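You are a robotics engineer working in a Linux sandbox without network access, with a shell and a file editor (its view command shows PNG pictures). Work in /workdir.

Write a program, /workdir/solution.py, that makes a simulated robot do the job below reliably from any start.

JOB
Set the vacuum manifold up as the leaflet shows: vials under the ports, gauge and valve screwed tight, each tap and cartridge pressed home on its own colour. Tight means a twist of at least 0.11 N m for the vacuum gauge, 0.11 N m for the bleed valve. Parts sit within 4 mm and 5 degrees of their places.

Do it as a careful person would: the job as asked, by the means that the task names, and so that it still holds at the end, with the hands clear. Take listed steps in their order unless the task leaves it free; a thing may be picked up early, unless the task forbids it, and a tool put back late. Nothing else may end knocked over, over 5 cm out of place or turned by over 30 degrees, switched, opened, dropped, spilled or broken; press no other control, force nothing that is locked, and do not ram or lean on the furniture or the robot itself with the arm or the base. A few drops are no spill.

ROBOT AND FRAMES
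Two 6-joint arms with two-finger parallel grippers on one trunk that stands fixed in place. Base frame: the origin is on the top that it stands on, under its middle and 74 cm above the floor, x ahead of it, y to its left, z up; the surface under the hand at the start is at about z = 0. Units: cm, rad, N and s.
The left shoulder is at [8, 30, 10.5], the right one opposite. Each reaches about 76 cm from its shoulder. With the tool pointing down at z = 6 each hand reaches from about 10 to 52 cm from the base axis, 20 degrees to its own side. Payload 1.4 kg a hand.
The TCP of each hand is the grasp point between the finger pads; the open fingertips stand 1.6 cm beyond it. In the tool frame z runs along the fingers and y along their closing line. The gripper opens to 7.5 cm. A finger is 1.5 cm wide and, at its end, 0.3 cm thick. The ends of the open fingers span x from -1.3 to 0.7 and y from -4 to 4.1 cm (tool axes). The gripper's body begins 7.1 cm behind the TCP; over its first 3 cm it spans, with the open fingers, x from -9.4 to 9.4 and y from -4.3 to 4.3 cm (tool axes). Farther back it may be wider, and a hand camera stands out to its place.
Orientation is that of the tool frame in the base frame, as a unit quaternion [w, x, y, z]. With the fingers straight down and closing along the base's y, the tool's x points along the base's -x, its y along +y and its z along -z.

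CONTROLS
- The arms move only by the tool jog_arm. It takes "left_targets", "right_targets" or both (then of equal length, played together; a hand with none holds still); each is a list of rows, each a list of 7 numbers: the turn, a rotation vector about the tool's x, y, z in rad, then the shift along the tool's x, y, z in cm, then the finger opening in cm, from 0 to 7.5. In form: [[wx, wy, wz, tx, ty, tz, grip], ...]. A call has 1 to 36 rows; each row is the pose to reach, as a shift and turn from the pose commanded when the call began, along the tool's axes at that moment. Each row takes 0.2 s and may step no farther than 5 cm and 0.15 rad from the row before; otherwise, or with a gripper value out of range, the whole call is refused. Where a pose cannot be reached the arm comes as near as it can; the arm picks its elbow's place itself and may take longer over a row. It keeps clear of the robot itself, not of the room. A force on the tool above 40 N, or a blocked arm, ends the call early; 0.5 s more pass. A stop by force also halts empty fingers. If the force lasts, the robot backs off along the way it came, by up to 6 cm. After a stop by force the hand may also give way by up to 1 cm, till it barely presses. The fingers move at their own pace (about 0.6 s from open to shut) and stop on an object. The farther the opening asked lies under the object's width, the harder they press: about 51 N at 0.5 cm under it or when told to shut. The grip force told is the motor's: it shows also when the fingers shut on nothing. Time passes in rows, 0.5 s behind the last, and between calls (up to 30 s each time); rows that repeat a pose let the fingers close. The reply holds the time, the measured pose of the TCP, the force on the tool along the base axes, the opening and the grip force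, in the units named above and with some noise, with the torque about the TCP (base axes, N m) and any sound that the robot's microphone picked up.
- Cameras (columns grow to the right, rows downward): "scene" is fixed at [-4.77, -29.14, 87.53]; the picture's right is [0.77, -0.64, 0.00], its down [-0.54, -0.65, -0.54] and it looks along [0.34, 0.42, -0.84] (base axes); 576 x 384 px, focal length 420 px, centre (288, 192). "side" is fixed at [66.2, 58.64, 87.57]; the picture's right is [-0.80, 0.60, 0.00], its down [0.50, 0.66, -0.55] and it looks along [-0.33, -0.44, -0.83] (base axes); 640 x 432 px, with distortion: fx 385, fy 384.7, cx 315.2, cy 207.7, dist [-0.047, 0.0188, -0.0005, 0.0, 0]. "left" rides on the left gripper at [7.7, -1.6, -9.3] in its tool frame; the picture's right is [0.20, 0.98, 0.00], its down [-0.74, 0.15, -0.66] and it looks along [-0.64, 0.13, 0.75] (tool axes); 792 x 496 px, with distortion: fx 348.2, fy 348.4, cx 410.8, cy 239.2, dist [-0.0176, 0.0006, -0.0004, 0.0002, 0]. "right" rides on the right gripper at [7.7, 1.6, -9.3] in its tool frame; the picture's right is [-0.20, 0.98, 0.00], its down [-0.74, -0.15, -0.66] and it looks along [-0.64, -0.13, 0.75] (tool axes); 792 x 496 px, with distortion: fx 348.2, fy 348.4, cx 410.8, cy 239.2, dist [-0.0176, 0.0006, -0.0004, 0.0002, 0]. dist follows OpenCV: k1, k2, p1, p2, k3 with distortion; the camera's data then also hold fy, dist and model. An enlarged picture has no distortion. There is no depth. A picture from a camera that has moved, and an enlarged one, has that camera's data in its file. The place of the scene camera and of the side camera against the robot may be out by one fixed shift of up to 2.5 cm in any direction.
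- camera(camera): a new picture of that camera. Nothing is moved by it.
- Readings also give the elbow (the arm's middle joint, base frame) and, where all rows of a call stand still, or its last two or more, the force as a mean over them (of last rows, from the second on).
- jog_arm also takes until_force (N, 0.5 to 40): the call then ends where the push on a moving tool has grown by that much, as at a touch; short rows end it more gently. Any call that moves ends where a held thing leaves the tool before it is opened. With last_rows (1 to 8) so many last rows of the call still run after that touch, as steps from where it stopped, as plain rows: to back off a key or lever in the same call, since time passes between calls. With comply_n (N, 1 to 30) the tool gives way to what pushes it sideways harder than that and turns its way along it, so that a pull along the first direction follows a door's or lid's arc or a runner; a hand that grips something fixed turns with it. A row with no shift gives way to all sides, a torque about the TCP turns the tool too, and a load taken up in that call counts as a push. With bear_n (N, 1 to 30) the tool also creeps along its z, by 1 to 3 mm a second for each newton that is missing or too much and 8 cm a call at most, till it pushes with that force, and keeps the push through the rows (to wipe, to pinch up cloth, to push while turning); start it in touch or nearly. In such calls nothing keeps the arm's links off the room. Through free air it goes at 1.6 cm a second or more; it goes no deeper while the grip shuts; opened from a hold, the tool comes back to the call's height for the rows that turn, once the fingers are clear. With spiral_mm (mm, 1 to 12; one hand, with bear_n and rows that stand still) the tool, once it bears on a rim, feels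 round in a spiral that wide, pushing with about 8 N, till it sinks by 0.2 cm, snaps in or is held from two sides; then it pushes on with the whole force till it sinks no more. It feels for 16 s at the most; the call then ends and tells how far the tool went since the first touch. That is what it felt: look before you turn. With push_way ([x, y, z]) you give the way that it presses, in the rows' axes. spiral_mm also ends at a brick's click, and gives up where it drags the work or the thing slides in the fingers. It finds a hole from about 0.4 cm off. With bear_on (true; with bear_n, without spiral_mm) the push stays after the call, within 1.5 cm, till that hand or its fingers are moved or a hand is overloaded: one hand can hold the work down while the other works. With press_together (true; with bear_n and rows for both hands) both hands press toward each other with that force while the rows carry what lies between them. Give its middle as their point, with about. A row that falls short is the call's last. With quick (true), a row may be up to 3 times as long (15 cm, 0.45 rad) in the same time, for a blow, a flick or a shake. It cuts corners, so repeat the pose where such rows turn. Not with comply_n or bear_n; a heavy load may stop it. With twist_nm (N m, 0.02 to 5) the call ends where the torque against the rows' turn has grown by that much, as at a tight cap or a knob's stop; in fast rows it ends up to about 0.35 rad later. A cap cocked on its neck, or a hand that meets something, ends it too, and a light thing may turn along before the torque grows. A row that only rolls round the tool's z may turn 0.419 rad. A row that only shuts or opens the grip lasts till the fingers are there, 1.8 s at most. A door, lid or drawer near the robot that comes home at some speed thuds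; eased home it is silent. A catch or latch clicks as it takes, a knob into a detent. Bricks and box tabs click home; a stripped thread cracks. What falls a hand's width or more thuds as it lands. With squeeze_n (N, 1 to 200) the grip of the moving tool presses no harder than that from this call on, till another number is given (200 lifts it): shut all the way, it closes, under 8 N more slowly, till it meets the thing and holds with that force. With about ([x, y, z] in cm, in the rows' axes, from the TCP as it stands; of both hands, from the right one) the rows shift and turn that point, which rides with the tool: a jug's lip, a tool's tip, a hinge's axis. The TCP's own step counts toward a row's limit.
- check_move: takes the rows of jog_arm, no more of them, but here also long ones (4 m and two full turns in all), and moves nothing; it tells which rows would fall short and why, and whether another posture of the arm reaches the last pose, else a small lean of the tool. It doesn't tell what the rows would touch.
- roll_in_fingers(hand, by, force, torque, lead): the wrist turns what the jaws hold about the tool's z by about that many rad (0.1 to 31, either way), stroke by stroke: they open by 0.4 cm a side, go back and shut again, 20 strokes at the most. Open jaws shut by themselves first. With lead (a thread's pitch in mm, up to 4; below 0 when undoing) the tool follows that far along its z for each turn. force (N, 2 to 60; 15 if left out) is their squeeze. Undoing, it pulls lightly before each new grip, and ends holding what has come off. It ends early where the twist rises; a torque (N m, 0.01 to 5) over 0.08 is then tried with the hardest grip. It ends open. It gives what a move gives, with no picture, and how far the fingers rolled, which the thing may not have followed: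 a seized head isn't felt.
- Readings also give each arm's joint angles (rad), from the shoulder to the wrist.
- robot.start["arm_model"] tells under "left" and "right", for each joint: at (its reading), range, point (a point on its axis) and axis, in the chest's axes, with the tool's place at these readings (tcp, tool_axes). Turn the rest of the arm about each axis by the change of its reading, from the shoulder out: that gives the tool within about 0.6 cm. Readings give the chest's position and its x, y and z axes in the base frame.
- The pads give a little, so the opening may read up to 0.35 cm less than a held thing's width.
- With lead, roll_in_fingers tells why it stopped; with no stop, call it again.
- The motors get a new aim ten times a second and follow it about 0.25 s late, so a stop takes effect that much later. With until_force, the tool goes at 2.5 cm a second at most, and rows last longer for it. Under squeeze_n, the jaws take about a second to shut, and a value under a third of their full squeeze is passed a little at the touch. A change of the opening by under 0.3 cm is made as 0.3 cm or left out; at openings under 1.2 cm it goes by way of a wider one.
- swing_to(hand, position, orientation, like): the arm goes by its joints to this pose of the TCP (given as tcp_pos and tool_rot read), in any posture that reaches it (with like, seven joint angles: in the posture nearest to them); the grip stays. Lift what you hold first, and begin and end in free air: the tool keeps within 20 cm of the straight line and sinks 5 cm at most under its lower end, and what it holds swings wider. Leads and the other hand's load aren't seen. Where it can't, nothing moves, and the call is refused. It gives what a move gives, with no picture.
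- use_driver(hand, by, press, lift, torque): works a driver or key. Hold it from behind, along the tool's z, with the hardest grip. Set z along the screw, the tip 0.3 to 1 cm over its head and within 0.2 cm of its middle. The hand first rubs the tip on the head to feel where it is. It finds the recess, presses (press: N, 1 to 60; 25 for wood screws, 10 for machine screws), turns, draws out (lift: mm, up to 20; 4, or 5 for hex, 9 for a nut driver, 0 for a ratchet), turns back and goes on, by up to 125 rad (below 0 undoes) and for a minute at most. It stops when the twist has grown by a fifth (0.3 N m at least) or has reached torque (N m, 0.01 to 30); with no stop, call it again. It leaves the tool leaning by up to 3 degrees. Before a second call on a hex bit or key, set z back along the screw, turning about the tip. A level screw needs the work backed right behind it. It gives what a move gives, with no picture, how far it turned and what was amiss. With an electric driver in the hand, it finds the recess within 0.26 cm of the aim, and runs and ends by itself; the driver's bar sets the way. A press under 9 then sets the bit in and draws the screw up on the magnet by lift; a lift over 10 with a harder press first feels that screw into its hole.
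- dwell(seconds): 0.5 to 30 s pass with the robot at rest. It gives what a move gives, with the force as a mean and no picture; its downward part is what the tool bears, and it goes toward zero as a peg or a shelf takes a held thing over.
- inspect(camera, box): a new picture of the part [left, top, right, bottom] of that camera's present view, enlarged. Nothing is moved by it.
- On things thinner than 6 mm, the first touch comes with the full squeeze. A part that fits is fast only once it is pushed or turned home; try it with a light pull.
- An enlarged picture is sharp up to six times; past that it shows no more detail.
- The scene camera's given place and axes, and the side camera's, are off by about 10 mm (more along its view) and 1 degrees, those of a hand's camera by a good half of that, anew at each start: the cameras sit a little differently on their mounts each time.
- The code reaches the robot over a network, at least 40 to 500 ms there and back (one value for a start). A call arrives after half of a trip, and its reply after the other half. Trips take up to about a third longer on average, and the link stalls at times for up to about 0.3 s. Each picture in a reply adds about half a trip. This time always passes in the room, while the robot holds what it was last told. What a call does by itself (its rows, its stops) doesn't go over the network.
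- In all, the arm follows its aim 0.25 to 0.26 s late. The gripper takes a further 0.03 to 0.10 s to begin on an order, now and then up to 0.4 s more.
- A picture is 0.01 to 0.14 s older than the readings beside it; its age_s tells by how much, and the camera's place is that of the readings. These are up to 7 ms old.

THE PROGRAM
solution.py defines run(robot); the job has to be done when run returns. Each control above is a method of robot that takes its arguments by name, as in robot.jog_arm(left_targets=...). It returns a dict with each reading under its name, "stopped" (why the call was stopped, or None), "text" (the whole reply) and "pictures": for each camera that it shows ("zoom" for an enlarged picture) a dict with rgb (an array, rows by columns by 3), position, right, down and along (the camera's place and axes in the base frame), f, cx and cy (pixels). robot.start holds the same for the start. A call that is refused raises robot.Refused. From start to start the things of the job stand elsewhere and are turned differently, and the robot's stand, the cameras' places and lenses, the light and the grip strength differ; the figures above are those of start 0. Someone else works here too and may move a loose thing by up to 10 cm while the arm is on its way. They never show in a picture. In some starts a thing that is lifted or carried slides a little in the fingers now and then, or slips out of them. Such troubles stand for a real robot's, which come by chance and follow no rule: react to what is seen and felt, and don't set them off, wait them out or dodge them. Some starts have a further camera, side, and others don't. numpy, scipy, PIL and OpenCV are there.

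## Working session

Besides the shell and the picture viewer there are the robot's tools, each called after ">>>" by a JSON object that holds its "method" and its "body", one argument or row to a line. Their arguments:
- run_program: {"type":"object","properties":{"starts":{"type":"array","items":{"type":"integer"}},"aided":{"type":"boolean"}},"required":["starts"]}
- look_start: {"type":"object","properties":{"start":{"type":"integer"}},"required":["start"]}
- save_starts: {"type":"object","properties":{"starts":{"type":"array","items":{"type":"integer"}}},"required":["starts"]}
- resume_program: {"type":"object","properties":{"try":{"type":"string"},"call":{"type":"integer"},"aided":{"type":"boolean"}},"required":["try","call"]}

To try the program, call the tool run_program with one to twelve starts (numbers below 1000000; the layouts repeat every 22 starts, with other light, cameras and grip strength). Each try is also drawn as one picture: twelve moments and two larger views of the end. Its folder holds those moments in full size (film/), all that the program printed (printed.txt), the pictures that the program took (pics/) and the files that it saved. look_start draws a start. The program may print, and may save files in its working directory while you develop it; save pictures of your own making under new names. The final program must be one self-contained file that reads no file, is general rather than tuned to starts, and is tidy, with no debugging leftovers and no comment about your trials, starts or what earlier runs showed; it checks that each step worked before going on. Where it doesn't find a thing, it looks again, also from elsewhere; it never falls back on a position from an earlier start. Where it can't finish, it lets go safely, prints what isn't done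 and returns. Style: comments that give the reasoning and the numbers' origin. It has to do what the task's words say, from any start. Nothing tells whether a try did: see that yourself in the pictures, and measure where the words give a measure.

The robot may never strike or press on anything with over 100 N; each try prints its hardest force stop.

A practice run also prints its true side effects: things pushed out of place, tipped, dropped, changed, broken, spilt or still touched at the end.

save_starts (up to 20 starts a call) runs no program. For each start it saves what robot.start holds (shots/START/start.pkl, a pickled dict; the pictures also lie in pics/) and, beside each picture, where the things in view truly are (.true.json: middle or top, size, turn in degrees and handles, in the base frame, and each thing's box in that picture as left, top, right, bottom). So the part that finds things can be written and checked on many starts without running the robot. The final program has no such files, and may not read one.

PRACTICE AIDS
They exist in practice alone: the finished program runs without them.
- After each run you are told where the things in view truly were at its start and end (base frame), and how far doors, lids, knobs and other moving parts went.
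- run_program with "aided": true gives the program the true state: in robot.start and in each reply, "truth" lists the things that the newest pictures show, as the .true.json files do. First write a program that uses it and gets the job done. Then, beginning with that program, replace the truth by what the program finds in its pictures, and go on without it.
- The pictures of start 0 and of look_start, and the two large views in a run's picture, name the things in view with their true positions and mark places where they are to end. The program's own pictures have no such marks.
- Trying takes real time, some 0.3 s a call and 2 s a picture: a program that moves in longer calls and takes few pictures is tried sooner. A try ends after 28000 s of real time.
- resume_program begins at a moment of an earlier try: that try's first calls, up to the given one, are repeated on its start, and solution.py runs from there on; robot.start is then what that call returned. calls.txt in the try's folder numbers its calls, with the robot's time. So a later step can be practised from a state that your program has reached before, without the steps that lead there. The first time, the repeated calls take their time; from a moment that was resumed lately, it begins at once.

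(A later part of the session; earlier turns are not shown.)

```bash
cd /workdir/src; cat k_hands.py
```

```text
from j_survey import *  #dev
from harness import trace, tw, said, truth  #dev


# ======================================================================================
# Taking things up and putting them down
# ======================================================================================

def covariance_in(M, about, covariance):
    """A covariance of twists in the frame about, as one of twists in the frame M."""
    A = adjoint(inv(M) @ about)
    return A @ covariance @ A.T


def outer_points(thing, M):
    return apply(M, thing.balls[::len(thing.balls) // 30 + 1, :3])


def is_between_jaws(arm, thing):
    """The pads give by up to 0.35 cm."""
    return max(thing.width - 0.5, 0.1) < arm.opening < thing.width + 0.3


PAD = np.array([0, 0, 0.7])         # the middle of what the pads grip with
# How far a thing may sit in the jaws from where it was meant to (tool axes): the pads hold it best across.
IN_JAWS = spread([1.5, 4, 1.5], [0.2, 0.06, 0.2])
Grasp = collections.namedtuple("Grasp", "cost tool opening grip width")


class Hands(Scout):
    def close_up(self, arm, P, margin):
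        middle = (P.min(0) + P.max(0)) / 2
        radius = norm(P - middle, axis=1).max() + margin
        return self.eyes.take(arm, middle, radius) if radius < 9 else self.eyes.take(arm)

    def sought(self, thing, M, picture, prior, far=0.0, enough=0.5, in_front=()):
        """Fit a thing to one picture. If it does not score enough where it is expected, try up to far cm round there."""
        screens = [*self.world.screens(picture, [thing]), *in_front]
        reach = min(0.1 + 2.5 * point_doubt(thing.balls[:, :3], prior), 1)
        best = fit(thing.shape, M, [picture], prior, narrowing(reach, 0.1), lambda p: screens)
        if best.score < enough and far:
            for guess in slide(thing.shape, M, picture, far, screens, 2):
                # The slide is across the picture; the prior tells how much of it is depth.
                ray = apply(inv(M), middle_of(thing, guess)) - apply(inv(M), picture.pose[:3, 3])
                move, stiff = (inv(M) @ guess)[:3, 3], np.linalg.inv(covariance_in(shift(middle_of(thing, M)) @ pose(M[:3, :3]), M, prior)[3:, 3:])
                guess = M @ shift(move - ray * (ray @ stiff @ move) / (ray @ stiff @ ray))
                result = fit(thing.shape, guess, [picture], prior, narrowing(reach, 0.1), lambda p: screens)
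                best = result if result.score > best.score + 0.1 else best
        trace(f"{thing.name} {best.score:.2f} {best.seen}", picture, (thing, best.pose))  #dev
        return best

    def post(self, arm, P, solids, merit):
        """Bring a hand to where its camera shows the points P past the solids. merit(sides): what a side is worth."""
        middle = P.mean(0)
        Q, cameras = (np.concatenate([[now], new]) for now, new in zip((arm.q, arm.model.camera(arm.q)), self.eyes.lookouts(arm, middle)))
        rays = cameras[:, :3, 3] - middle
        worth = merit(unit(rays)) * np.minimum(28 / norm(rays, axis=1), 1) ** 0.7 - 0.05 * np.abs(Q - arm.q).max(1)
        worth[0] *= 1.4         # staying saves a move
        k = np.flatnonzero(worth > 0)
        gap, low = self.world.room(arm, Q[k], arm.grip, 2, load=carried(arm))
        k = k[(gap >= np.where(k, 2, 1)) & (low > HEADROOM)]
        k = k[np.argsort(-worth[k] * RANDOM.uniform(0.5, 1, len(k)) * (1 + (k == 0)))[:120]]
        worth = worth[k] * self.eyes.shown(arm.side, cameras[k], P, arm.grip, [s for s in solids if s.gap(middle) < 45]).mean(1)
        for n in np.argsort(-worth)[:5]:
            if k[n] == 0 or self.go(arm, Q[k[n]], None):
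                log("   post", arm.side, "stays" * int(k[n] == 0), len(Q), len(k), "worth", round(worth[n], 2), "far", round(norm(rays[k[n]])), "up", round(unit(rays[k[n]])[2], 2))  #dev
                return

    def hover(self, arm, thing, tool, opening):
        """Go to where the hand's camera shows a thing: just short of the grip, as the arm errs alike there."""
        backs = np.array([d * unit(EZ - share * tool[:3, 2]) for d in (9, 6.5, 4, 2.8) for share in (0, 0.6, 2, 20)])
        Q, reach = arm.model.solve(shift(backs) @ tool)
        gap, low = self.world.room(arm, Q, opening, 1, self.world.arms.values())
        P, screens = outer_points(thing, thing.pose), self.world.opaque([thing])
        shown = self.eyes.shown(arm.side, arm.model.camera(Q), P, opening, screens).mean(1)
        shown *= (reach > 0.03) & (gap > 0.05)
        k = ((shown + 0.04 * backs[:, 2] + 0.5 * gap) * (shown > 0.45)).argmax()
        if shown[k] > 0.45:
            return self.reach(arm, shift(backs[k]) @ tool, opening)
        self.park(arm.mate)
        self.post(arm, P, screens, lambda sides: sides[:, 2])

    def best_grip(self, arm, thing, costs, lift=4, extra=None):
        """The cheapest grip on a thing where it is. costs: what each of its grips will cost later on."""
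        found = []
        for askew in (False, True):
            options = Options(self.world, arm, thing, thing.pose, True, lift, np.isfinite(costs), extra, askew)
            k = (options.cost + costs).argmin()
            found.append(Grasp(options.cost[k] + costs[k], options.tool[k], options.opening[k], options.grip[k],
                               GRIPS[thing.kind].widths[k]))
            stands = thing.kind not in KINDS or thing.pose[2, 2] > 0.8
            if options.cost[k] < 4.5 or stands:
                break
        return min(found, key=lambda grasp: grasp.cost)

    def grasp(self, arm, thing, costs, lift):
        """Look at a thing closely and shut the jaws on it."""
        def chosen(extra=None):
            grasp = self.best_grip(arm, thing, costs, lift, extra)
            if np.isinf(grasp.cost):
                raise NoWay(f"no grip on the {thing.name}")
            thing.failed.append((arm.side, grasp.tool))
            return grasp

        grasp = chosen()
        self.hover(arm, thing, grasp.tool, grasp.opening)
        picture = self.close_up(arm, outer_points(thing, thing.pose), 2)
        prior = spread([3, 3, 8], [0.25, 0.25, 0.08]) if thing.kind in KINDS else spread([0.6, 0.6, 2], [0.3, 0.3, 0.08])
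        result = self.sought(thing, thing.pose, picture, covariance_in(thing.pose, shift(middle_of(thing)), prior), 2)
        log("take", thing.name, arm.side, "slant", round(np.degrees(angle_between(grasp.grip[:3, 2], -EZ))), "width", grasp.width, "open", round(grasp.opening, 1), "askew", round(np.degrees(norm(to_twist(inv(thing.pose @ grasp.grip) @ grasp.tool)[:3]))), "score", round(result.score, 2), result.seen, "moved", middle_of(thing, result.pose) - middle_of(thing), "at", middle_of(thing))  #dev
        wrong = thing.colour and paint_on(thing, result.pose, [View(picture, picture.robot)]) < 0.08
        log("   paint", thing.colour and round(paint_on(thing, result.pose, [View(picture, picture.robot)]), 2))  #dev
        # A plate that was moved by one pitch of its holes still fits by half: that calls for a second look, once.
        least = 0.38 if thing.kind in KINDS or len(thing.failed) > 1 else 0.62
        if result.score < least or result.seen < 15 or wrong:
            thing.pose = None
            raise Trouble(f"the {thing.name} is not where it was seen")
        thing.failed.pop()
        thing.pose = result.pose
        grasp = chosen(lambda tools, Q: 1.2 * np.abs(Q - arm.q).max(1))
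        thing.width, arm.grip = grasp.width, grasp.opening
        self.close_on(arm, thing, grasp.tool, HOLDS[thing.kind][3])
        thing.holder, thing.grip, thing.misses, arm.load = arm, grasp.grip, 0, thing
        return grasp.tool

    def take(self, arm, thing, costs):
        arm.move(shift(0, 0, 3.5) @ self.grasp(arm, thing, costs, 4), 0.7, False)
        meant, thing.snaps = thing.grip, 0
        seen = self.look_at_load(arm)
        thing.failed.pop()
        if thing.kind not in KINDS and (not seen or norm((thing.grip - meant)[:3, 3]) > 0.9):
            self.put_back(arm)
            raise Trouble(f"the {thing.name} has slid in the jaws")

    def close_on(self, arm, thing, tool, squeeze):
        """Lower the open jaws round a thing, to this tool pose, and shut them."""
        top = max(s.centre[2] + s.extent[2] for s in thing.solids) - tool[2, 3] + TIP + 0.5
        above, spare = shift(0, 0, np.clip(top, 1.5, 4)) @ tool, (arm.grip - thing.width) / 2
        for k in range(3):
            glide(self.world, arm, above)
            arm.settle(above, PAD, min(0.4 * spare, 0.2), 4)
            arm.move(shift(0, 0, -0.05) @ tool, 0.45, False)
            first = miss = arm.miss(tool, PAD)
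            if miss[2] < 0.5 + 0.4 * k:     # else a finger has landed on something, or, if so again, the joints stick
                miss = arm.settle(tool, PAD, 0.15, 3, 1.3, False)
            log("   close on", first, miss, "spare", round(spare, 2))  #dev
            if miss[2] < 0.2 and norm(miss) < 0.4:
                break
        else:
            arm.move(above, free=False)
            thing.pose = thing.pose if thing.kind in KINDS else None
            raise Trouble(f"the jaws do not get round the {thing.name}")
        arm.set_grip(0, squeeze)
        log("   opening", arm.opening, "want", thing.width)  #dev
        if not is_between_jaws(arm, thing):
            arm.set_grip(thing.width + 2 * spare)
            arm.move(above, free=False)
            thing.pose = thing.pose if thing.kind in KINDS else None
            raise Trouble(f"the jaws have not shut on the {thing.name} as they should")

    def check_load(self, arm):
        if not is_between_jaws(arm, arm.load):
            raise Trouble(f"the {arm.load.name} is not in the jaws as it should be")

    def look_at_load(self, arm):
        """See how the thing sits in the jaws, and tell whether it was seen. If it has slid, then downward."""
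        thing = arm.load
        self.check_load(arm)
        picture = self.close_up(arm, outer_points(thing, arm.tool @ inv(thing.grip)), 1.5)
        tool, best = arm.model.tool(picture.q), Fit(None, None, 0, -1)
        for slid in (0, 0.8, 1.6, 2.4, 3.2)[:3 if thing.kind in KINDS else 5]:
            if best.score < 0.6:
                result = self.sought(thing, shift(0, 0, -slid) @ tool @ inv(thing.grip), picture,
                                     covariance_in(np.eye(4), thing.grip, IN_JAWS), 1.5 * (slid == 0))
                best = result if result.score > best.score + 0.08 else best
        log("   in hand", round(best.score, 2), best.seen, tw(to_twist(inv(tool) @ best.pose @ thing.grip)), "opening", arm.opening)  #dev
        seen = best.score > (0.35 if thing.kind in KINDS else 0.45)
        if seen:
            thing.grip = inv(best.pose) @ tool
        return seen

    def let_go(self, arm, M=None, spare=0.45):
        """Open the jaws and draw them up off the thing, which stays at M."""
        thing = arm.load
        thing.pose = arm.tool @ inv(thing.grip) if M is None else M
        arm.set_grip(thing.width + 2 * spare)
        thing.holder = arm.load = None
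        self.draw_off(arm, thing)

    def draw_off(self, arm, thing):
        top = max(s.centre[2] + s.extent[2] for s in thing.solids) - arm.tool[2, 3] + TIP + 0.6
        # Straight up may be out of reach or blocked: then back along the fingers.
        best = []
        for share in (0, 0.7, 20):
            Q, reach = arm.model.solve(shift(np.outer(np.linspace(0.4, np.clip(top, 2, 5), 8), unit(EZ - share * arm.tool[:3, 2]))) @ arm.tool)
            gap = self.world.room(arm, Q, arm.grip, 0.5)[0]
            Q = Q[:np.argmax(np.r_[(reach < 0.01) | (gap < min(gap[0], 0.2) - 0.15), True])]
            best = Q if len(Q) > len(best) else best
        if len(best):
            arm.follow(best, False)

    def put_down(self, arm, tool, M):
        """Lay or stand the load on the bench, at M."""
        thing = arm.load
        thing.failed.append((arm.side, tool))
        self.reach(arm, shift(0, 0, 2.5) @ tool)
        self.look_at_load(arm)
        # What has slid in the jaws is to touch the bench all the same, unless the hand would do so first.
        low = self.world.room(arm, arm.model.solve(tool)[0][None], arm.opening)[1][0]
        arm.move(shift(0, 0, -min(foot_height(thing, tool @ inv(thing.grip)) + 0.1, low)) @ tool, 0.35, False)
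        self.check_load(arm)
        self.let_go(arm, M)
        thing.failed.pop()

    def put_back(self, arm):
        """Leave the load just as it was found."""
        thing = arm.load
        tool = thing.pose @ thing.grip
        if norm((arm.tool - tool)[:2, 3]) > 2:
            self.reach(arm, shift(0, 0, 2.5) @ tool)
        arm.move(shift(0, 0, -0.1) @ tool, 0.35, False)
        self.let_go(arm, thing.pose)
```

```bash
cd /workdir/src; cat j_survey.py
```

```text
from i_find import *  #dev
from harness import log  #dev


# ======================================================================================
# The first look round: calibrate both arms and picture the whole bench
# ======================================================================================

def point_doubt(points, covariance):
    """The largest standard deviation (cm) of points of a thing whose pose has this covariance."""
    J = np.concatenate([-skew(points), np.broadcast_to(np.eye(3), (len(points), 3, 3))], 2)
    return np.sqrt(np.einsum("nij,jk,nik->n", J, covariance, J).max() / 3)


class Scout:
    def __init__(self, robot):
        self.world, self.survey, self.sounds = World(), Survey(), Sounds()
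        self.world.arms = self.arms = {side: Arm(robot, model, self.sounds) for side, model in self.survey.arms.items()}
        self.arms["left"].mate, self.arms["right"].mate = self.arms["right"], self.arms["left"]
        self.eyes = Eyes(robot, self.world, self.survey)
        self.pictures, self.sighted, self.calibrating = [], set(), True
        add = self.world.add
        self.holders, self.leaflet = add(Thing("holders", holders_shape())), add(Thing("leaflet", leaflet_shape()))
        self.rack, self.cover = add(Thing("rack", rack_shape())), add(Thing("cover", cover_shape()))
        self.walls, self.unseen = add(Thing("walls", walls_shape())), add(Thing("unseen", unseen_shape()))
        self.unseen.pose, self.tank = np.eye(4), add(Thing("tank", tank_shape()))
        self.vials = [add(Thing(f"vial {k + 1}", vial_shape(), "vial")) for k in range(5)]
        self.fittings = [add(Thing("gauge", gauge_shape())), add(Thing("valve", valve_shape()))]
        self.taps, self.cartridges = ([add(Thing(f"{name} {kind}", shape(colour), kind, name)) for name, colour in COLOURS.items()]
                                      for kind, shape in (("tap", tap_shape), ("cartridge", cartridge_shape)))
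        self.parts = self.vials + self.fittings + self.taps + self.cartridges

    def nearest(self, point):
        return self.arms["left" if point[1] > 0 else "right"]

    def park(self, arm):
        if np.abs(arm.q - arm.parked).max() > 0.1:
            self.go(arm, arm.parked, None)

    def reach(self, arm, M, opening=None):
        """Travel to a tool pose. The other arm makes way if it has to."""
        def gap():
            Q, things = arm.model.solve(M)[0][None], list(self.world.things.values())
            now, parked = (self.world.room(arm, Q, opening or arm.grip, 2, but)[0] for but in (things, things + [arm.mate]))
            return now if now < parked else 2

        if arm.mate.load is None and gap() < 2:
            self.park(arm.mate)
        for last in (False, True):
            try:
                if gap() < -0.5:
                    raise NoWay(f"the {arm.mate.side} arm is in the way")
                return travel(self.world, arm, M, opening)
            except NoWay:
                if last or arm.mate.load is not None:
                    raise
                self.park(arm.mate)

    def go(self, arm, q, opening=7.5):
        """Take an arm to a posture, and tell whether it has got there."""
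        try:
            travel(self.world, arm, arm.model.tool(q), opening)
        except Trouble:
            return False
        return True

    def snap(self, arm):
        picture = self.eyes.take(arm)
        self.pictures.append(picture)
        if self.calibrating:
            if len(self.survey.finger_sightings[arm.side]) < 5:
                self.sight_fingers(picture)
            for thing in (self.holders, self.cover, self.rack):
                self.sight(thing, picture)
            self.solve()
        return picture

    def sight_fingers(self, picture):
        """The fingers in a picture tie the camera to the place where things are gripped."""
        shape, tool = fingers_shape(picture.opening), self.survey.arms[picture.side].tool(picture.q)
        first = not self.survey.finger_sightings[picture.side]
        guesses = slide(shape, tool, picture, 1.5, keep=3) if first else [tool]
        result = max((fit(shape, M, [picture], spread(1, 0.7), narrowing(0.6 if first else 0.2, 0.06))
                      for M in guesses), key=lambda r: r.score)
        if result.score > 0.5:
            self.survey.add_fingers(picture, result)

    def sight(self, thing, picture):
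        if (thing, picture) in self.sighted:
            return
        screens, result = self.world.screens(picture, [thing]), None
        if thing.mark is not None:
            outline = Outline(picture, thing.shape, thing.pose, screens)
            if len(outline.points) < 0.3 * outline.all or norm(thing.pose[:3, 3] - picture.pose[:3, 3]) > 55:
                return
            doubt = self.survey.doubt(picture.side, picture.q, thing.pose, thing.mark)
            reach = 0.25 + 2.5 * point_doubt(outline.points, doubt)
            if reach < 1.3:
                result = fit(thing.shape, thing.pose, [picture], 4 * doubt + spread(0.3, 0.1),
                             narrowing(reach, 0.12), lambda p: screens)
                # Once it lies on the right edges, the picture alone is to speak.
                result = fit(thing.shape, result.pose, [picture], spread(3, 1), (0.15, 0.1), lambda p: screens)
        if result is None or result.score < 0.5:
            result = find_pattern(thing, picture, screens) if thing.kind in PATTERNS else None
        if result is None or (thing.mark is not None and norm(result.pose[:3, 3] - thing.pose[:3, 3]) > 9):
            return
        if thing.mark is None:
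            if result.score < 0.6 or result.seen < 150:
                return
            thing.mark = Mark(result.pose)
        self.sighted.add((thing, picture))
        self.survey.add(picture, thing.mark, result)

    def solve(self):
        self.survey.solve(3)
        for thing in self.world.things.values():
            if thing.mark is not None:
                thing.pose = thing.mark.pose
        for picture in self.pictures:
            before = picture.pose
            self.survey.update(picture)
            picture.robot = [s.moved(picture.pose @ inv(before)) for s in picture.robot]
        if self.holders.pose is not None:
            self.walls.pose = self.holders.pose
            # An arm is parked folded and turned outward, the right one only as far as the wall lets it.
            self.arms["right"].parked[0] = np.interp(self.walls.pose[1, 3], [-35, -27, -10], [-1, -0.6, 0])

    def find_holders(self):
        """The right hand starts beside them. Till they are found, it keeps to the room that it started in."""
        arm = self.arms["right"]
        beside = arm.tool[1, 3]
        self.walls.pose = flat(40, beside + 27)
        for each in self.arms.values():
            each.anchor(each.read - [0, 0.4, 0, 0.15, 0, 0])
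        self.park(self.arms["left"])
        patch = np.array(list(itertools.product(np.linspace(-11, 11, 5), np.linspace(-13, 26, 7), [2])))
        for off in (24, 24, 10, 38, 24, 0):
            P = patch + [40, beside + off, 0]
            Q = self.eyes.viewpoints(arm, P.mean(0), (28, 40), (50, 90))
            worth = self.eyes.shown(arm.side, arm.model.camera(Q), P, arm.grip).mean(1) + RANDOM.uniform(0, 0.2, len(Q))
            if any(self.go(arm, q) for q in Q[np.argsort(-worth)[:4]]):
                self.snap(arm)
            if self.holders.mark is not None:
                return
        raise Trouble("the holder blocks were not found")

    def calibration_view(self, arm):
        """Go where a sighting of a known thing tells most about the arm's flaws."""
        marked = [t for t in (self.holders, self.cover, self.rack) if t.mark is not None]
        Q = self.eyes.viewpoints(arm, [t.pose[:3, 3] + [0, 0, 3] for t in marked], (20, 42), (30, 90), 300)
        cameras, worth = arm.model.camera(Q), np.zeros(len(Q))
        for thing in marked:
            P = apply(thing.pose, thing.shape.edges[::12, :3])
            share = self.eyes.shown(arm.side, cameras, P, arm.grip).mean(1)
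            far = norm(cameras[:, :3, 3] - thing.pose[:3, 3], axis=1)
            # A whole thing seen from 25 cm gives its pose to about 0.15 degrees and 0.04 cm.
            sharp = np.linalg.inv(spread(0.15, 0.04)) * (share ** 2 * (share > 0.55) * (25 / far) ** 3)[:, None, None]
            gain = np.linalg.slogdet(np.eye(6) + sharp @ self.survey.doubt(arm.side, Q, thing.pose, thing.mark))[1]
            worth = np.maximum(worth, gain) + 0.2 * np.minimum(worth, gain)
        for k in np.argsort(0.3 * np.abs(Q - arm.q).max(1) - worth)[:4]:
            if self.go(arm, Q[k]):
                return self.snap(arm)

    def bench_points(self):
        x, y = np.meshgrid(np.arange(9, 68, 2.5), np.arange(-34, 76, 2.5) + self.holders.pose[1, 3])
        P = np.c_[x.ravel(), y.ravel(), np.full(x.size, 0.8)]
        local = apply(inv(self.holders.pose), P)
        solids = self.world.fixed + self.holders.solids
        return P[(np.min([s.gap(P) for s in solids], 0) > 0.5) & ~((local[:, 0] > 20) & (np.abs(local[:, 1] - 25) < 23))]

    def covering_view(self, arm, P, distance=(24, 45), elevation=(45, 90), but=()):
        """Take the picture that adds most to what the pictures so far show of the points P."""
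        solids = [s for t in self.world.things.values() if t.kind not in ("unseen", "vial", "walls") and t not in but
                  for s in t.solids]

        def sights(side, cameras):
            rays = cameras[:, None, :3, 3] - P
            sharp = np.minimum(1.35 * distance[0] / norm(rays, axis=2), 1) ** 2 * np.minimum(unit(rays)[..., 2] / 0.6, 1)
            return self.eyes.shown(side, cameras, P, 7.5, solids) * sharp, unit(rays)

        had = [sights(p.side, p.pose[None]) for p in self.pictures]
        lack = np.exp(-1.2 * sum((w[0] for w, _ in had), np.zeros(len(P))))
        Q = self.eyes.viewpoints(arm, RANDOM.choice(P, 60, p=lack / lack.sum()), distance, elevation, 70)
        if not len(Q):
            return
        worth, rays = sights(arm.side, arm.model.camera(Q))
        for w, known in had:        # a second look from the same side tells little
            worth = worth * (1 - 0.7 * w * ((rays * known).sum(2) > 0.93))
        worth = worth @ lack
        for k in np.argsort(-worth / (1 + 0.05 * np.abs(Q - arm.q).max(1)))[:4]:
            if self.go(arm, Q[k]):
                self.snap(arm)
                return

    def look_at(self, P, count, **options):
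        arm = self.nearest(P.mean(0))
        if norm(arm.mate.tool[:2, 3] - P.mean(0)[:2]) < 35:
            self.park(arm.mate)
        for _ in range(count):
            self.covering_view(arm, P, **options)

    def views(self, but=()):
        return [View(p, self.world.screens(p, but)) for p in self.pictures]

    def find_big(self, thing, low, high, foot):
        thing.pose = None
        views = self.views()
        if thing is self.leaflet:       # it stands behind the holders
            guesses = [self.holders.pose @ flat(x, y, yaw) for x in (15.5, 19) for y in (22, 25, 28) for yaw in (-0.05, 0.05)]
        else:
            guesses = tank_guesses(views, low, high) if thing is self.tank else plate_guesses(thing, views, low, high, foot)
        if thing is self.tank and thing.last_pose is not None:
            guesses.append(thing.last_pose)
        result = fit_big(thing, guesses, views, self.world)
        if result.score < 0.6 and thing.kind in ("rack", "cover") and not foot and norm(high - low) < 90:
            guesses = fallen_guesses(thing, views, (low + high) * [0.5, 0.5, 0] + 8 * EZ)
            fallen = fit_big(thing, guesses, views, self.world, False)
            result = fallen if fallen.score > result.score + 0.05 else result
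        log("big", thing.name, round(result.score, 2), result.seen, result.pose is not None and (result.pose[:2, 3], round(np.degrees(yaw_of(result.pose)))))  #dev
        if result.score > 0.3:
            thing.pose, thing.score = result.pose, result.score

    def search(self, things, P, rounds=6, foot=0.0):
        """Find these things near the points P in the pictures so far, and take more pictures till they are sure."""
        low, high = np.r_[P.min(0)[:2] - 5, 0.6], np.r_[P.max(0)[:2] + 5, P[:, 2].max() + 6.3]
        big, parts = ([t for t in things if (t.kind in KINDS) == small] for small in (False, True))
        for thing in things:
            thing.pose = None
        for thing in big:
            for k in range(rounds):
                self.find_big(thing, low - 8, high + 8, foot)
                if thing.pose is not None and (k or thing.score > 0.6):
                    break
                if thing.pose is None:
                    for side in SIDES:
                        self.look_over(P, side, 2)
                else:       # once it is roughly known, picture all its corners at once
                    corners = apply(thing.pose, np.vstack([apply(s.M, lattice(-s.half, s.half, 2 * s.half.min()).reshape(-1, 3))
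                                                           for s in thing.shape.solids[:4 - 3 * (thing is self.leaflet)]]))
                    self.look_at(corners[::len(corners) // 60 + 1], 2, distance=(30, 45), elevation=(30, 70), but=[thing])
            if self.calibrating and thing in (self.rack, self.cover) and thing.pose is not None:
                thing.mark = Mark(thing.pose)
                for picture in self.pictures:
                    self.sight(thing, picture)
                self.solve()
        if self.tank.pose is not None and self.leaflet.pose is not None:
            self.unseen.pose = None
        for k in range(rounds):
            unsure = [t for t in parts if t.pose is None or (t.score < SURE and k < 2)]
            if not unsure:
                break
            for thing in unsure:
                thing.pose = None
            hints = find_parts(self.world, self.views(), unsure, low, high)
            log("parts", [(t.name, None if t.pose is None else round(float(t.score), 2)) for t in unsure if t.score < SURE or t.pose is None], len(hints))  #dev
            missing = any(t.pose is None for t in parts)
            if k == rounds - 1 or (k and not missing):
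                break
            hints.sort(key=lambda point: point[1])
            while hints:        # one picture serves all places near each other
                near = [point for point in hints if norm(point - hints[0]) < 16]
                hints = [point for point in hints if norm(point - hints[0]) >= 16]
                self.look_at(np.vstack([point + [[0, 0, 0.8], [0.7, 0, 0.3], [-0.7, 0, 0.3]] for point in near]), 2,
                             distance=(19, 28), but=[t for t in parts if t.score < SURE])
            for side in SIDES if missing and k else ():
                self.look_over(P, side, 2)

    def look_over(self, P, side, count):
        own = P[P[:, 1] * SIDES[side] > -3]
        if len(own):
            self.look_at(own, count)

    def look_round(self):
        self.find_holders()
        P = self.bench_points()
        for side in ("right", "left"):
            arm = self.arms[side]
            for _ in range(4):
                self.calibration_view(arm)
            self.look_over(P, side, 2 + (P[:, 1] * SIDES[side] > -3).sum() // 150)
            for _ in range(5):
                self.calibration_view(arm)
            if side == "right":
                self.park(arm)
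        for picture in self.pictures:
            for thing in (self.holders, self.cover):
                self.sight(thing, picture)
        self.solve()
        self.search([self.leaflet, self.tank, self.rack] + [self.cover] * (self.cover.pose is None) + self.parts, P)
        self.calibrating = False
        for thing in (self.leaflet, self.tank):
            if thing.pose is None:
                raise Trouble(f"the {thing.name} was not found")
```

```bash
cd /workdir/src; grep -n "channels\|lru_cache\|functools.cache\|cached_property" *.py; sed -n 1,110p b_vision.py
```

```text
b_vision.py:46:        return channels(self).astype(np.float32) / 32
b_vision.py:49:        return sample(channels(self), uv).astype(np.float32) / 32
b_vision.py:77:@functools.lru_cache(maxsize=32)
b_vision.py:78:def channels(picture):
e_world.py:34:    @functools.cached_property
e_world.py:76:@functools.lru_cache(maxsize=64)
e_world.py:90:@functools.lru_cache(maxsize=64)
h_eyes.py:25:    @functools.cache
i_find.py:12:@functools.lru_cache(maxsize=48)
m_job.py:201:@functools.cache
from a_geom import *  #dev


# ======================================================================================
# Pictures, shapes, and the fit of a shape's edges to pictures
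# ======================================================================================

# Brightness and two colour differences. They are linear in R, G, B, so blur does not move an edge.
OPPONENT = np.array([[1 / 3, 1 / 3, 1 / 3], [0.7, -0.7, 0], [0.4, 0.4, -0.8]], np.float32)
# What lies inside an edge, against outside. The fourth channel is the faint green of glass.
LIGHT, DARK, GLASS, ANY = np.eye(4)[0], -np.eye(4)[0], np.eye(4)[3], np.zeros(4)


def tint(rgb):
    v = OPPONENT @ np.array(rgb, float)
    return unit([0, v[1], v[2], 0])


COLOURS = {"red": tint([175, 30, 30]), "yellow": tint([205, 165, 25]), "green": tint([30, 125, 60]),
           "blue": tint([25, 65, 165]), "purple": tint([105, 45, 150])}       # in the ports' order
BRASS = tint([170, 115, 20])


class Picture:
    """One picture with its camera's data. pose is the best knowledge of where the camera stood."""

    def __init__(self, data, balance=None):
        self.rgb = data["rgb"]
        self.f, self.fy = data["f"], data.get("fy", data["f"])
        self.centre = np.array([data["cx"], data["cy"]])
        self.dist = np.array(data.get("dist", np.zeros(5)), float)
        self.given = self.pose = trued(pose(np.array([data["right"], data["down"], data["along"]]).T, data["position"]))
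        self.size = np.array(self.rgb.shape[1::-1])
        self.balance = self.grey_balance() if balance is None else balance
        self.side = self.q = self.opening = None

    def grey_balance(self):
        """Gains that make the bench, which fills most of a picture, grey."""
        px = self.rgb[::6, ::6].reshape(-1, 3).astype(float)
        grey = (px.min(1) > 0.6 * px.max(1)) & (px.max(1) < 250) & (px.mean(1) > np.percentile(px.mean(1), 40))
        middle = np.median(px[grey], 0) if grey.sum() > 50 else np.ones(3)
        return (middle.mean() / middle).astype(np.float32)

    @property
    def image(self):
        return channels(self).astype(np.float32) / 32

    def at(self, uv):
        return sample(channels(self), uv).astype(np.float32) / 32

    def pixels(self, P):
        """Pixels of points given in the camera's frame."""
        z = np.maximum(P[..., 2], 0.3)
        x, y = np.clip(P[..., 0] / z, -3, 3), np.clip(P[..., 1] / z, -3, 3)
        k1, k2, p1, p2, _ = self.dist
        r = x * x + y * y
        g = 1 + r * (k1 + k2 * r)
        return np.stack([self.f * (x * g + 2 * p1 * x * y + p2 * (r + 2 * x * x)),
                         self.fy * (y * g + p1 * (r + 2 * y * y) + 2 * p2 * x * y)], -1) + self.centre

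    def project(self, P):
        return self.pixels((np.asarray(P, float) - self.pose[:3, 3]) @ self.pose[:3, :3])

    def inside(self, uv, border=3):
        return ((uv > border) & (uv < self.size - 1 - border)).all(-1)

    def rays(self, uv):
        K = np.array([[self.f, 0, self.centre[0]], [0, self.fy, self.centre[1]], [0, 0, 1]])
        xy = cv2.undistortPoints(np.asarray(uv, float).reshape(-1, 1, 2), K, self.dist)[:, 0]
        return unit(np.c_[xy, np.ones(len(xy))] @ self.pose[:3, :3].T)

    def on_level(self, uv, z):
        d = self.rays(uv)
        return self.pose[:3, 3] + d * ((z - self.pose[2, 3]) / np.minimum(d[:, 2], -0.02))[:, None]


@functools.lru_cache(maxsize=32)
def channels(picture):
    """Brightness, two colour differences and the tint of glass, in 32nds to save memory."""
    smooth = cv2.GaussianBlur(picture.rgb.astype(np.float32), (0, 0), 0.7)
    # Glass is about 4 % greener than what lies behind it. The logarithm makes that the same in the shade.
    logs = cv2.log(cv2.transform(cv2.GaussianBlur(smooth, (0, 0), 1.1), np.c_[np.diag(picture.balance), [8] * 3]))
    green = np.clip(cv2.transform(logs, np.float32([[-0.6, 1, -0.4]])), -0.05, 0.12) * 700
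    return (cv2.merge([cv2.transform(smooth, OPPONENT * picture.balance), green]) * 32).astype(np.int16)


def sample(image, uv):
    """The image's values at pixels uv (rows x columns x 2), interpolated."""
    return cv2.remap(image, np.ascontiguousarray(uv, np.float32), None, cv2.INTER_LINEAR,
                     borderMode=cv2.BORDER_REPLICATE)


class Solid:
    """A box, or a cone along z, round the origin of M. planes: rows (normal, offset) that bound it there."""

    def __init__(self, M, half, planes, is_round):
        self.M, self.half, self.planes, self.is_round = M, np.asarray(half, float), planes, is_round
        self.centre, self.radius = M[:3, 3], norm(self.half[is_round:])
        self.normals = planes[:, :3] @ M[:3, :3].T
        self.offsets = planes[:, 3] + self.normals @ self.centre
        self.extent = np.minimum(np.abs(M[:3, :3]) @ self.half, self.radius)

    def moved(self, M):
        return Solid(M @ self.M, self.half, self.planes, self.is_round)

    def gap(self, P):
        """Distance of points from the body (a cone counts with its wide end); below 0 inside."""
        d = np.abs((P - self.centre) @ self.M[:3, :3])
        if self.is_round:
            d = np.stack([np.hypot(d[..., 0], d[..., 1]), d[..., 2]], -1)
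```

```bash
cd /workdir; cat dev/harness.py; cat dev/build.py; cat dev/r2.py; cat dev/all2.sh
```

```text
import sys,os,time,pickle,glob,traceback
sys.path[:0]=['/workdir/src','/workdir/dev']
import numpy as np,cv2
np.set_printoptions(precision=2,suppress=True,linewidth=190)
import b_vision
_log=[None]; STATE=dict(clock=0,calls=0,pics=0,until=2700,short=False)
def log(*a):
    if _log[0] is None: _log[0]=open('log.txt','a',buffering=1) if 'runs' in os.getcwd() else sys.stdout
    print(f"[{STATE['calls']} t{STATE['clock']:.0f} c{time.process_time():.0f} p{STATE['pics']}]",*a,file=_log[0])
class Tap:
    def __init__(s,r): s.r=r; s.start=r.start; s.Refused=r.Refused; s.rec=[]
    def __getattr__(s,n):
        def call(**k):
            STATE['calls']+=1; o=getattr(s.r,n)(**k); STATE['clock']=o.get('clock',STATE['clock'])
            if o.get('text') and any(w in o['text'] for w in('leant','sound','heard','click','thud','crack','short by')): log('SAID',said(None,o))
            for p in o.get('pictures',{}).values(): STATE['pics']+=1; p['id']=(os.getcwd(),STATE['pics'])
            if 'runs' in os.getcwd():
                with open('rec.pkl','ab') as f: pickle.dump((STATE['calls'],n,k,{a:b for a,b in o.items() if a not in('pictures','truth')},STATE.get('tag'),{x:a.aim for x,a in STATE.get('arms',{}).items()}),f)
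            if o.get('stopped'): log('STOPPED',n,o['stopped'])
            if 'truth' in o: STATE['truth']=o['truth']
            return o
        return call
_init=b_vision.Picture.__init__
def init(s,data,*a): _init(s,data,*a); s.id=data.get('id')
b_vision.Picture.__init__=init
def getstate(s):
    d=dict(s.__dict__)
    if d.get('id'): d.pop('rgb',None)
    for k in('evidence','depth'): d.pop(k,None)
    return d
def getattr_(s,n):
    if n=='rgb':
        f=sorted((x for x in glob.glob(f'{s.id[0]}/pics/*.png') if not x.split('/')[-1].startswith('000')),key=lambda x:int(x.split('/')[-1].split('_')[0])); s.rgb=cv2.imread(f[s.id[1]-1])[...,::-1].copy(); return s.rgb
    raise AttributeError(n)
b_vision.Picture.__getstate__=getstate; b_vision.Picture.__getattr__=getattr_
class P(pickle.Pickler):
    def persistent_id(s,o):
        if isinstance(o,Tap): return 'robot'
        if isinstance(o,b_vision.Shape): return 'shape'
def save(job,name):
    with open(name+'.pkl','wb') as f: P(f).dump(job)
def restore(path,robot=None,shape=None):
    class U(pickle.Unpickler):
        def persistent_load(s,i): return robot if i=='robot' else None
    job=U(open(path,'rb')).load()
    import c_shapes as C
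    for t in job.world.things.values():
        f=getattr(C,t.kind+'_shape',None)
        if not hasattr(t,'last_pose'): t.last_pose=t.pose if t.pose is not None or getattr(t,'last_seen',None) is None else C.shift(t.last_seen)
        t.snaps=getattr(t,'snaps',0)
        if f: t.shape=f(C.COLOURS[t.colour]) if t.colour else f(); t.pose=t.pose; t.__dict__.pop('balls',None)
    import f_arm
    job.sounds=getattr(job,'sounds',None) or f_arm.Sounds()
    for a in job.arms.values(): a.sounds=job.sounds; a.mate=job.arms['left' if a.side=='right' else 'right']
    for t in job.world.things.values(): t.cleared=getattr(t,'cleared',0)
    job.tank_is_settled=getattr(job,'tank_is_settled',True); job.manifold_is_fresh=getattr(job,'manifold_is_fresh',False)
    return job

def trace(tag,picture,*items):
    if 'runs' in os.getcwd():
        with open('trace.pkl','ab') as f: pickle.dump((STATE['calls'],tag,picture.__getstate__()|dict(robot=None),[(t.name,M) for t,M in items]),f)
def truth(name):
    for t in STATE.get('truth',()):
        if all(w in t.get('name','') for w in name.split() if not w.isdigit()): yield {k:v for k,v in t.items() if k not in('box','size','handles')}
def tw(v): return np.r_[np.degrees(v[:3]).round(1),v[3:].round(2)]
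def said(arm,reply=None):
    import re
    return re.sub(r'\b(left|right)_[a-z_ ]+: *(\[[^\]]*\]|[-\d.]+)|chest \w+: *\[.*\]|clock: [\d.]+|\s+',' ',re.sub(r'\w+ joints allow a turn.*?\]','',(reply or arm.reply).get('text',''))).replace('  ','').strip()

def records(run):
    with open(f'/workdir/runs/{run}/rec.pkl','rb') as f:
        while True:
            try: yield pickle.load(f)
            except EOFError: return

def revive(path,robot):
    import m_job as J
    S=restore(path,robot); old=S.arms
    S.world.arms=S.arms={side:J.Arm(robot,a.model,S.sounds) for side,a in old.items()}
    for side,a in S.arms.items():
        o=old[side]; a.grip,a.load,a.way,a.q=o.grip,o.load,o.way,a.read-J.PLAY*o.way
        if hasattr(o,'lag'): a.lag,a.lag_doubt,a.aim,a.adrift=o.lag,o.lag_doubt,o.aim,o.adrift
        else: a.aim,a.adrift=o.aim,o.adrift
        if a.load is not None: a.load.holder=a
        a.mate=S.arms['left' if side=='right' else 'right']
        a.parked=getattr(o,'parked',a.parked)
    for t in S.world.things.values(): t.misses=getattr(t,'misses',0); t.presses=getattr(t,'presses',0); t.regrips=getattr(t,'regrips',0); t.last_seen=getattr(t,'last_seen',None)
    STATE['pics']=len(robot.start.get('pictures',{})); S.make_places(); STATE['calls']=int(path.split('/s')[-1][:-4])
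    return S
"""build.py [dev]: join src/*.py into solution.py. dev keeps the logging and inlines its helpers."""
import sys,glob,re,ast
dev='dev' in sys.argv[1:]
HEAD=open('/workdir/src/head.txt').read()
out=[]
for f in sorted(glob.glob('/workdir/src/?_*.py')):
    L=[l for l in open(f).read().split('\n') if not (l.endswith('#dev') and (not dev or re.match(r'(from \w+ )?import ',l)))]
    out.append('\n'.join(L).strip('\n'))
text=HEAD+'\n\n\n'.join(out)+'\n'
if dev:
    h=open('/workdir/dev/harness.py').read()
    h=h[:h.index('def restore')]+h[h.index('def trace'):h.index('def records')]
    h=h.replace("sys.path[:0]=['/workdir/src','/workdir/dev']\n",'').replace('import b_vision\n','').replace('b_vision.','')
    h=h[:h.index('def getattr_')]+'Picture.__getstate__=getstate\n'+h[h.index('class P(pickle'):]
    h=re.sub(r'\bP\(','Saver(',h).replace('def init(','def picture_init(').replace('__init__=init','__init__=picture_init')
    text+='\n'+h+'''
import types
_m=types.ModuleType('m_job'); _m.__dict__.update(globals()); sys.modules['m_job']=_m
for _c in list(globals().values()):
    if isinstance(_c,type) and _c.__module__==Thing.__module__ and _c is not Thing: _c.__module__='m_job'
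Thing.__module__='m_job'
'''
names=[n.name for n in ast.parse(text).body if isinstance(n,(ast.FunctionDef,ast.ClassDef))]
print('twice:',{n for n in names if names.count(n)>1},'lines',text.count('\n'))
open('/workdir/solution.py','w').write(text)
# offline smoke test of the job: stored survey + a fake robot; pictures tell nothing
from fake import *
from sv import *
from m_job import *
import m_job,k_hands; k_hands.paint_on=lambda *a:1
m_job.save=lambda *a:0; STATE.update(until=1e9,short=False)
class F2(Fake):
    def inspect(s,camera,box):
        r=s.camera(camera); return dict(pictures=dict(zoom=r['pictures'][camera]))
    def jog_arm(s,**k):
        r=Fake.jog_arm(s,**k); side='left' if 'left_targets' in k else 'right'
        if r[side+'_opening']==0: r[side+'_opening']=s.now[side+'_opening']=s.job.now.width
        return r
    def put(s,side,M):
        r=Fake.put(s,side,M)
        if hasattr(s,'job') and s.job.arms[side].load is not None:
            q=inverse(side,M)[0]; q=q-s.job.arms[side].bearing(q); old=s.last.get(side,q); q=np.clip(np.clip(old,q-LAG[:,0],q+LAG[:,0]),Q_LOW,Q_HIGH); s.now[side+'_joint angles']=reading_of(side,q)
        s.last[side]=joints_of(side,s.now[side+'_joint angles']); return dict(s.now)
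    last={}
    def roll_in_fingers(s,**k): return dict(s.now)
def make(n,old=None):
    old=old or restore(f'/workdir/dev/sv/{n}.pkl'); F=F2(n); S=Job(Tap(F)); F.job=S; S.survey=S.eyes.survey=old.survey; S.calibrating=False
    for s,a in S.arms.items(): a.model=old.survey.arms[s]; a.anchor(old.arms[s].q)
    for k,t in old.world.things.items(): S.world.things[k].pose=t.pose
    for t in S.parts:
        if t.pose is not None: t.pose=shift(0,0,max(KINDS[t.kind].rests[:,1].min()-.08-middle_of(t)[2],0))@t.pose
    S.unseen.pose=None; S.walls.pose=S.holders.pose
    S.sought=lambda thing,M,*a:Fit(M,np.eye(6)*1e4,100,.9)
    S.arms["right"].parked[0] = np.interp(S.walls.pose[1, 3], [-35, -27, -10], [-1, -0.6, 0])
    grasp=S.grasp
    def t2(arm,thing,*c): S.now=thing; return grasp(arm,thing,*c)
    S.grasp=t2; S.now=S.tank
    def s2(p):
        angle,arm,grip=S.best_stroke(p); log('   strokes',arm.side,round(angle,2),np.degrees(angle_between(grip[:3,2],-EZ)).round())
        tools=shift(p.pose[:3,3])@turn(EZ,[0,-angle/2,-angle])@grip; S.reach(arm,shift(0,0,2.5)@tools[0],6); S.watch(arm,p,tools); p.pose=S.places[p].pose; S.done(p)
    S.screw=s2
    for a in S.arms.values():
        def push(f,*x,a=a):
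            if f[0]>2: a.move(shift(0,0,-S.from_seat(a)[2])@a.tool); S.sounds.snaps+=f[0]>20
        a.push=push
    S.seek_manifold=lambda:0
    def seek(p): raise Trouble('not found')
    S.seek=seek
    return S
if __name__=='__main__':
    for n in map(int,sys.argv[1:]): S=make(n); S.work(); S.withdraw(); log('END',[p.name for x in S.steps() for p in x if p not in S.built])
#!/bin/bash
L="${@:-$(seq 0 21)}"
echo $L | tr ' ' '\n' | xargs -P2 -I{} sh -c 'python r2.py {} > /tmp/r2_{}.txt 2>&1'
for n in $L; do echo "== $n: $(grep -c '\] stage' /tmp/r2_$n.txt) stages; $(tail -1 /tmp/r2_$n.txt | cut -c1-150)"; grep "TROUBLE" /tmp/r2_$n.txt | cut -d']' -f2 | sort | uniq -c | sort -rn | head -4 | cut -c1-120; done
```

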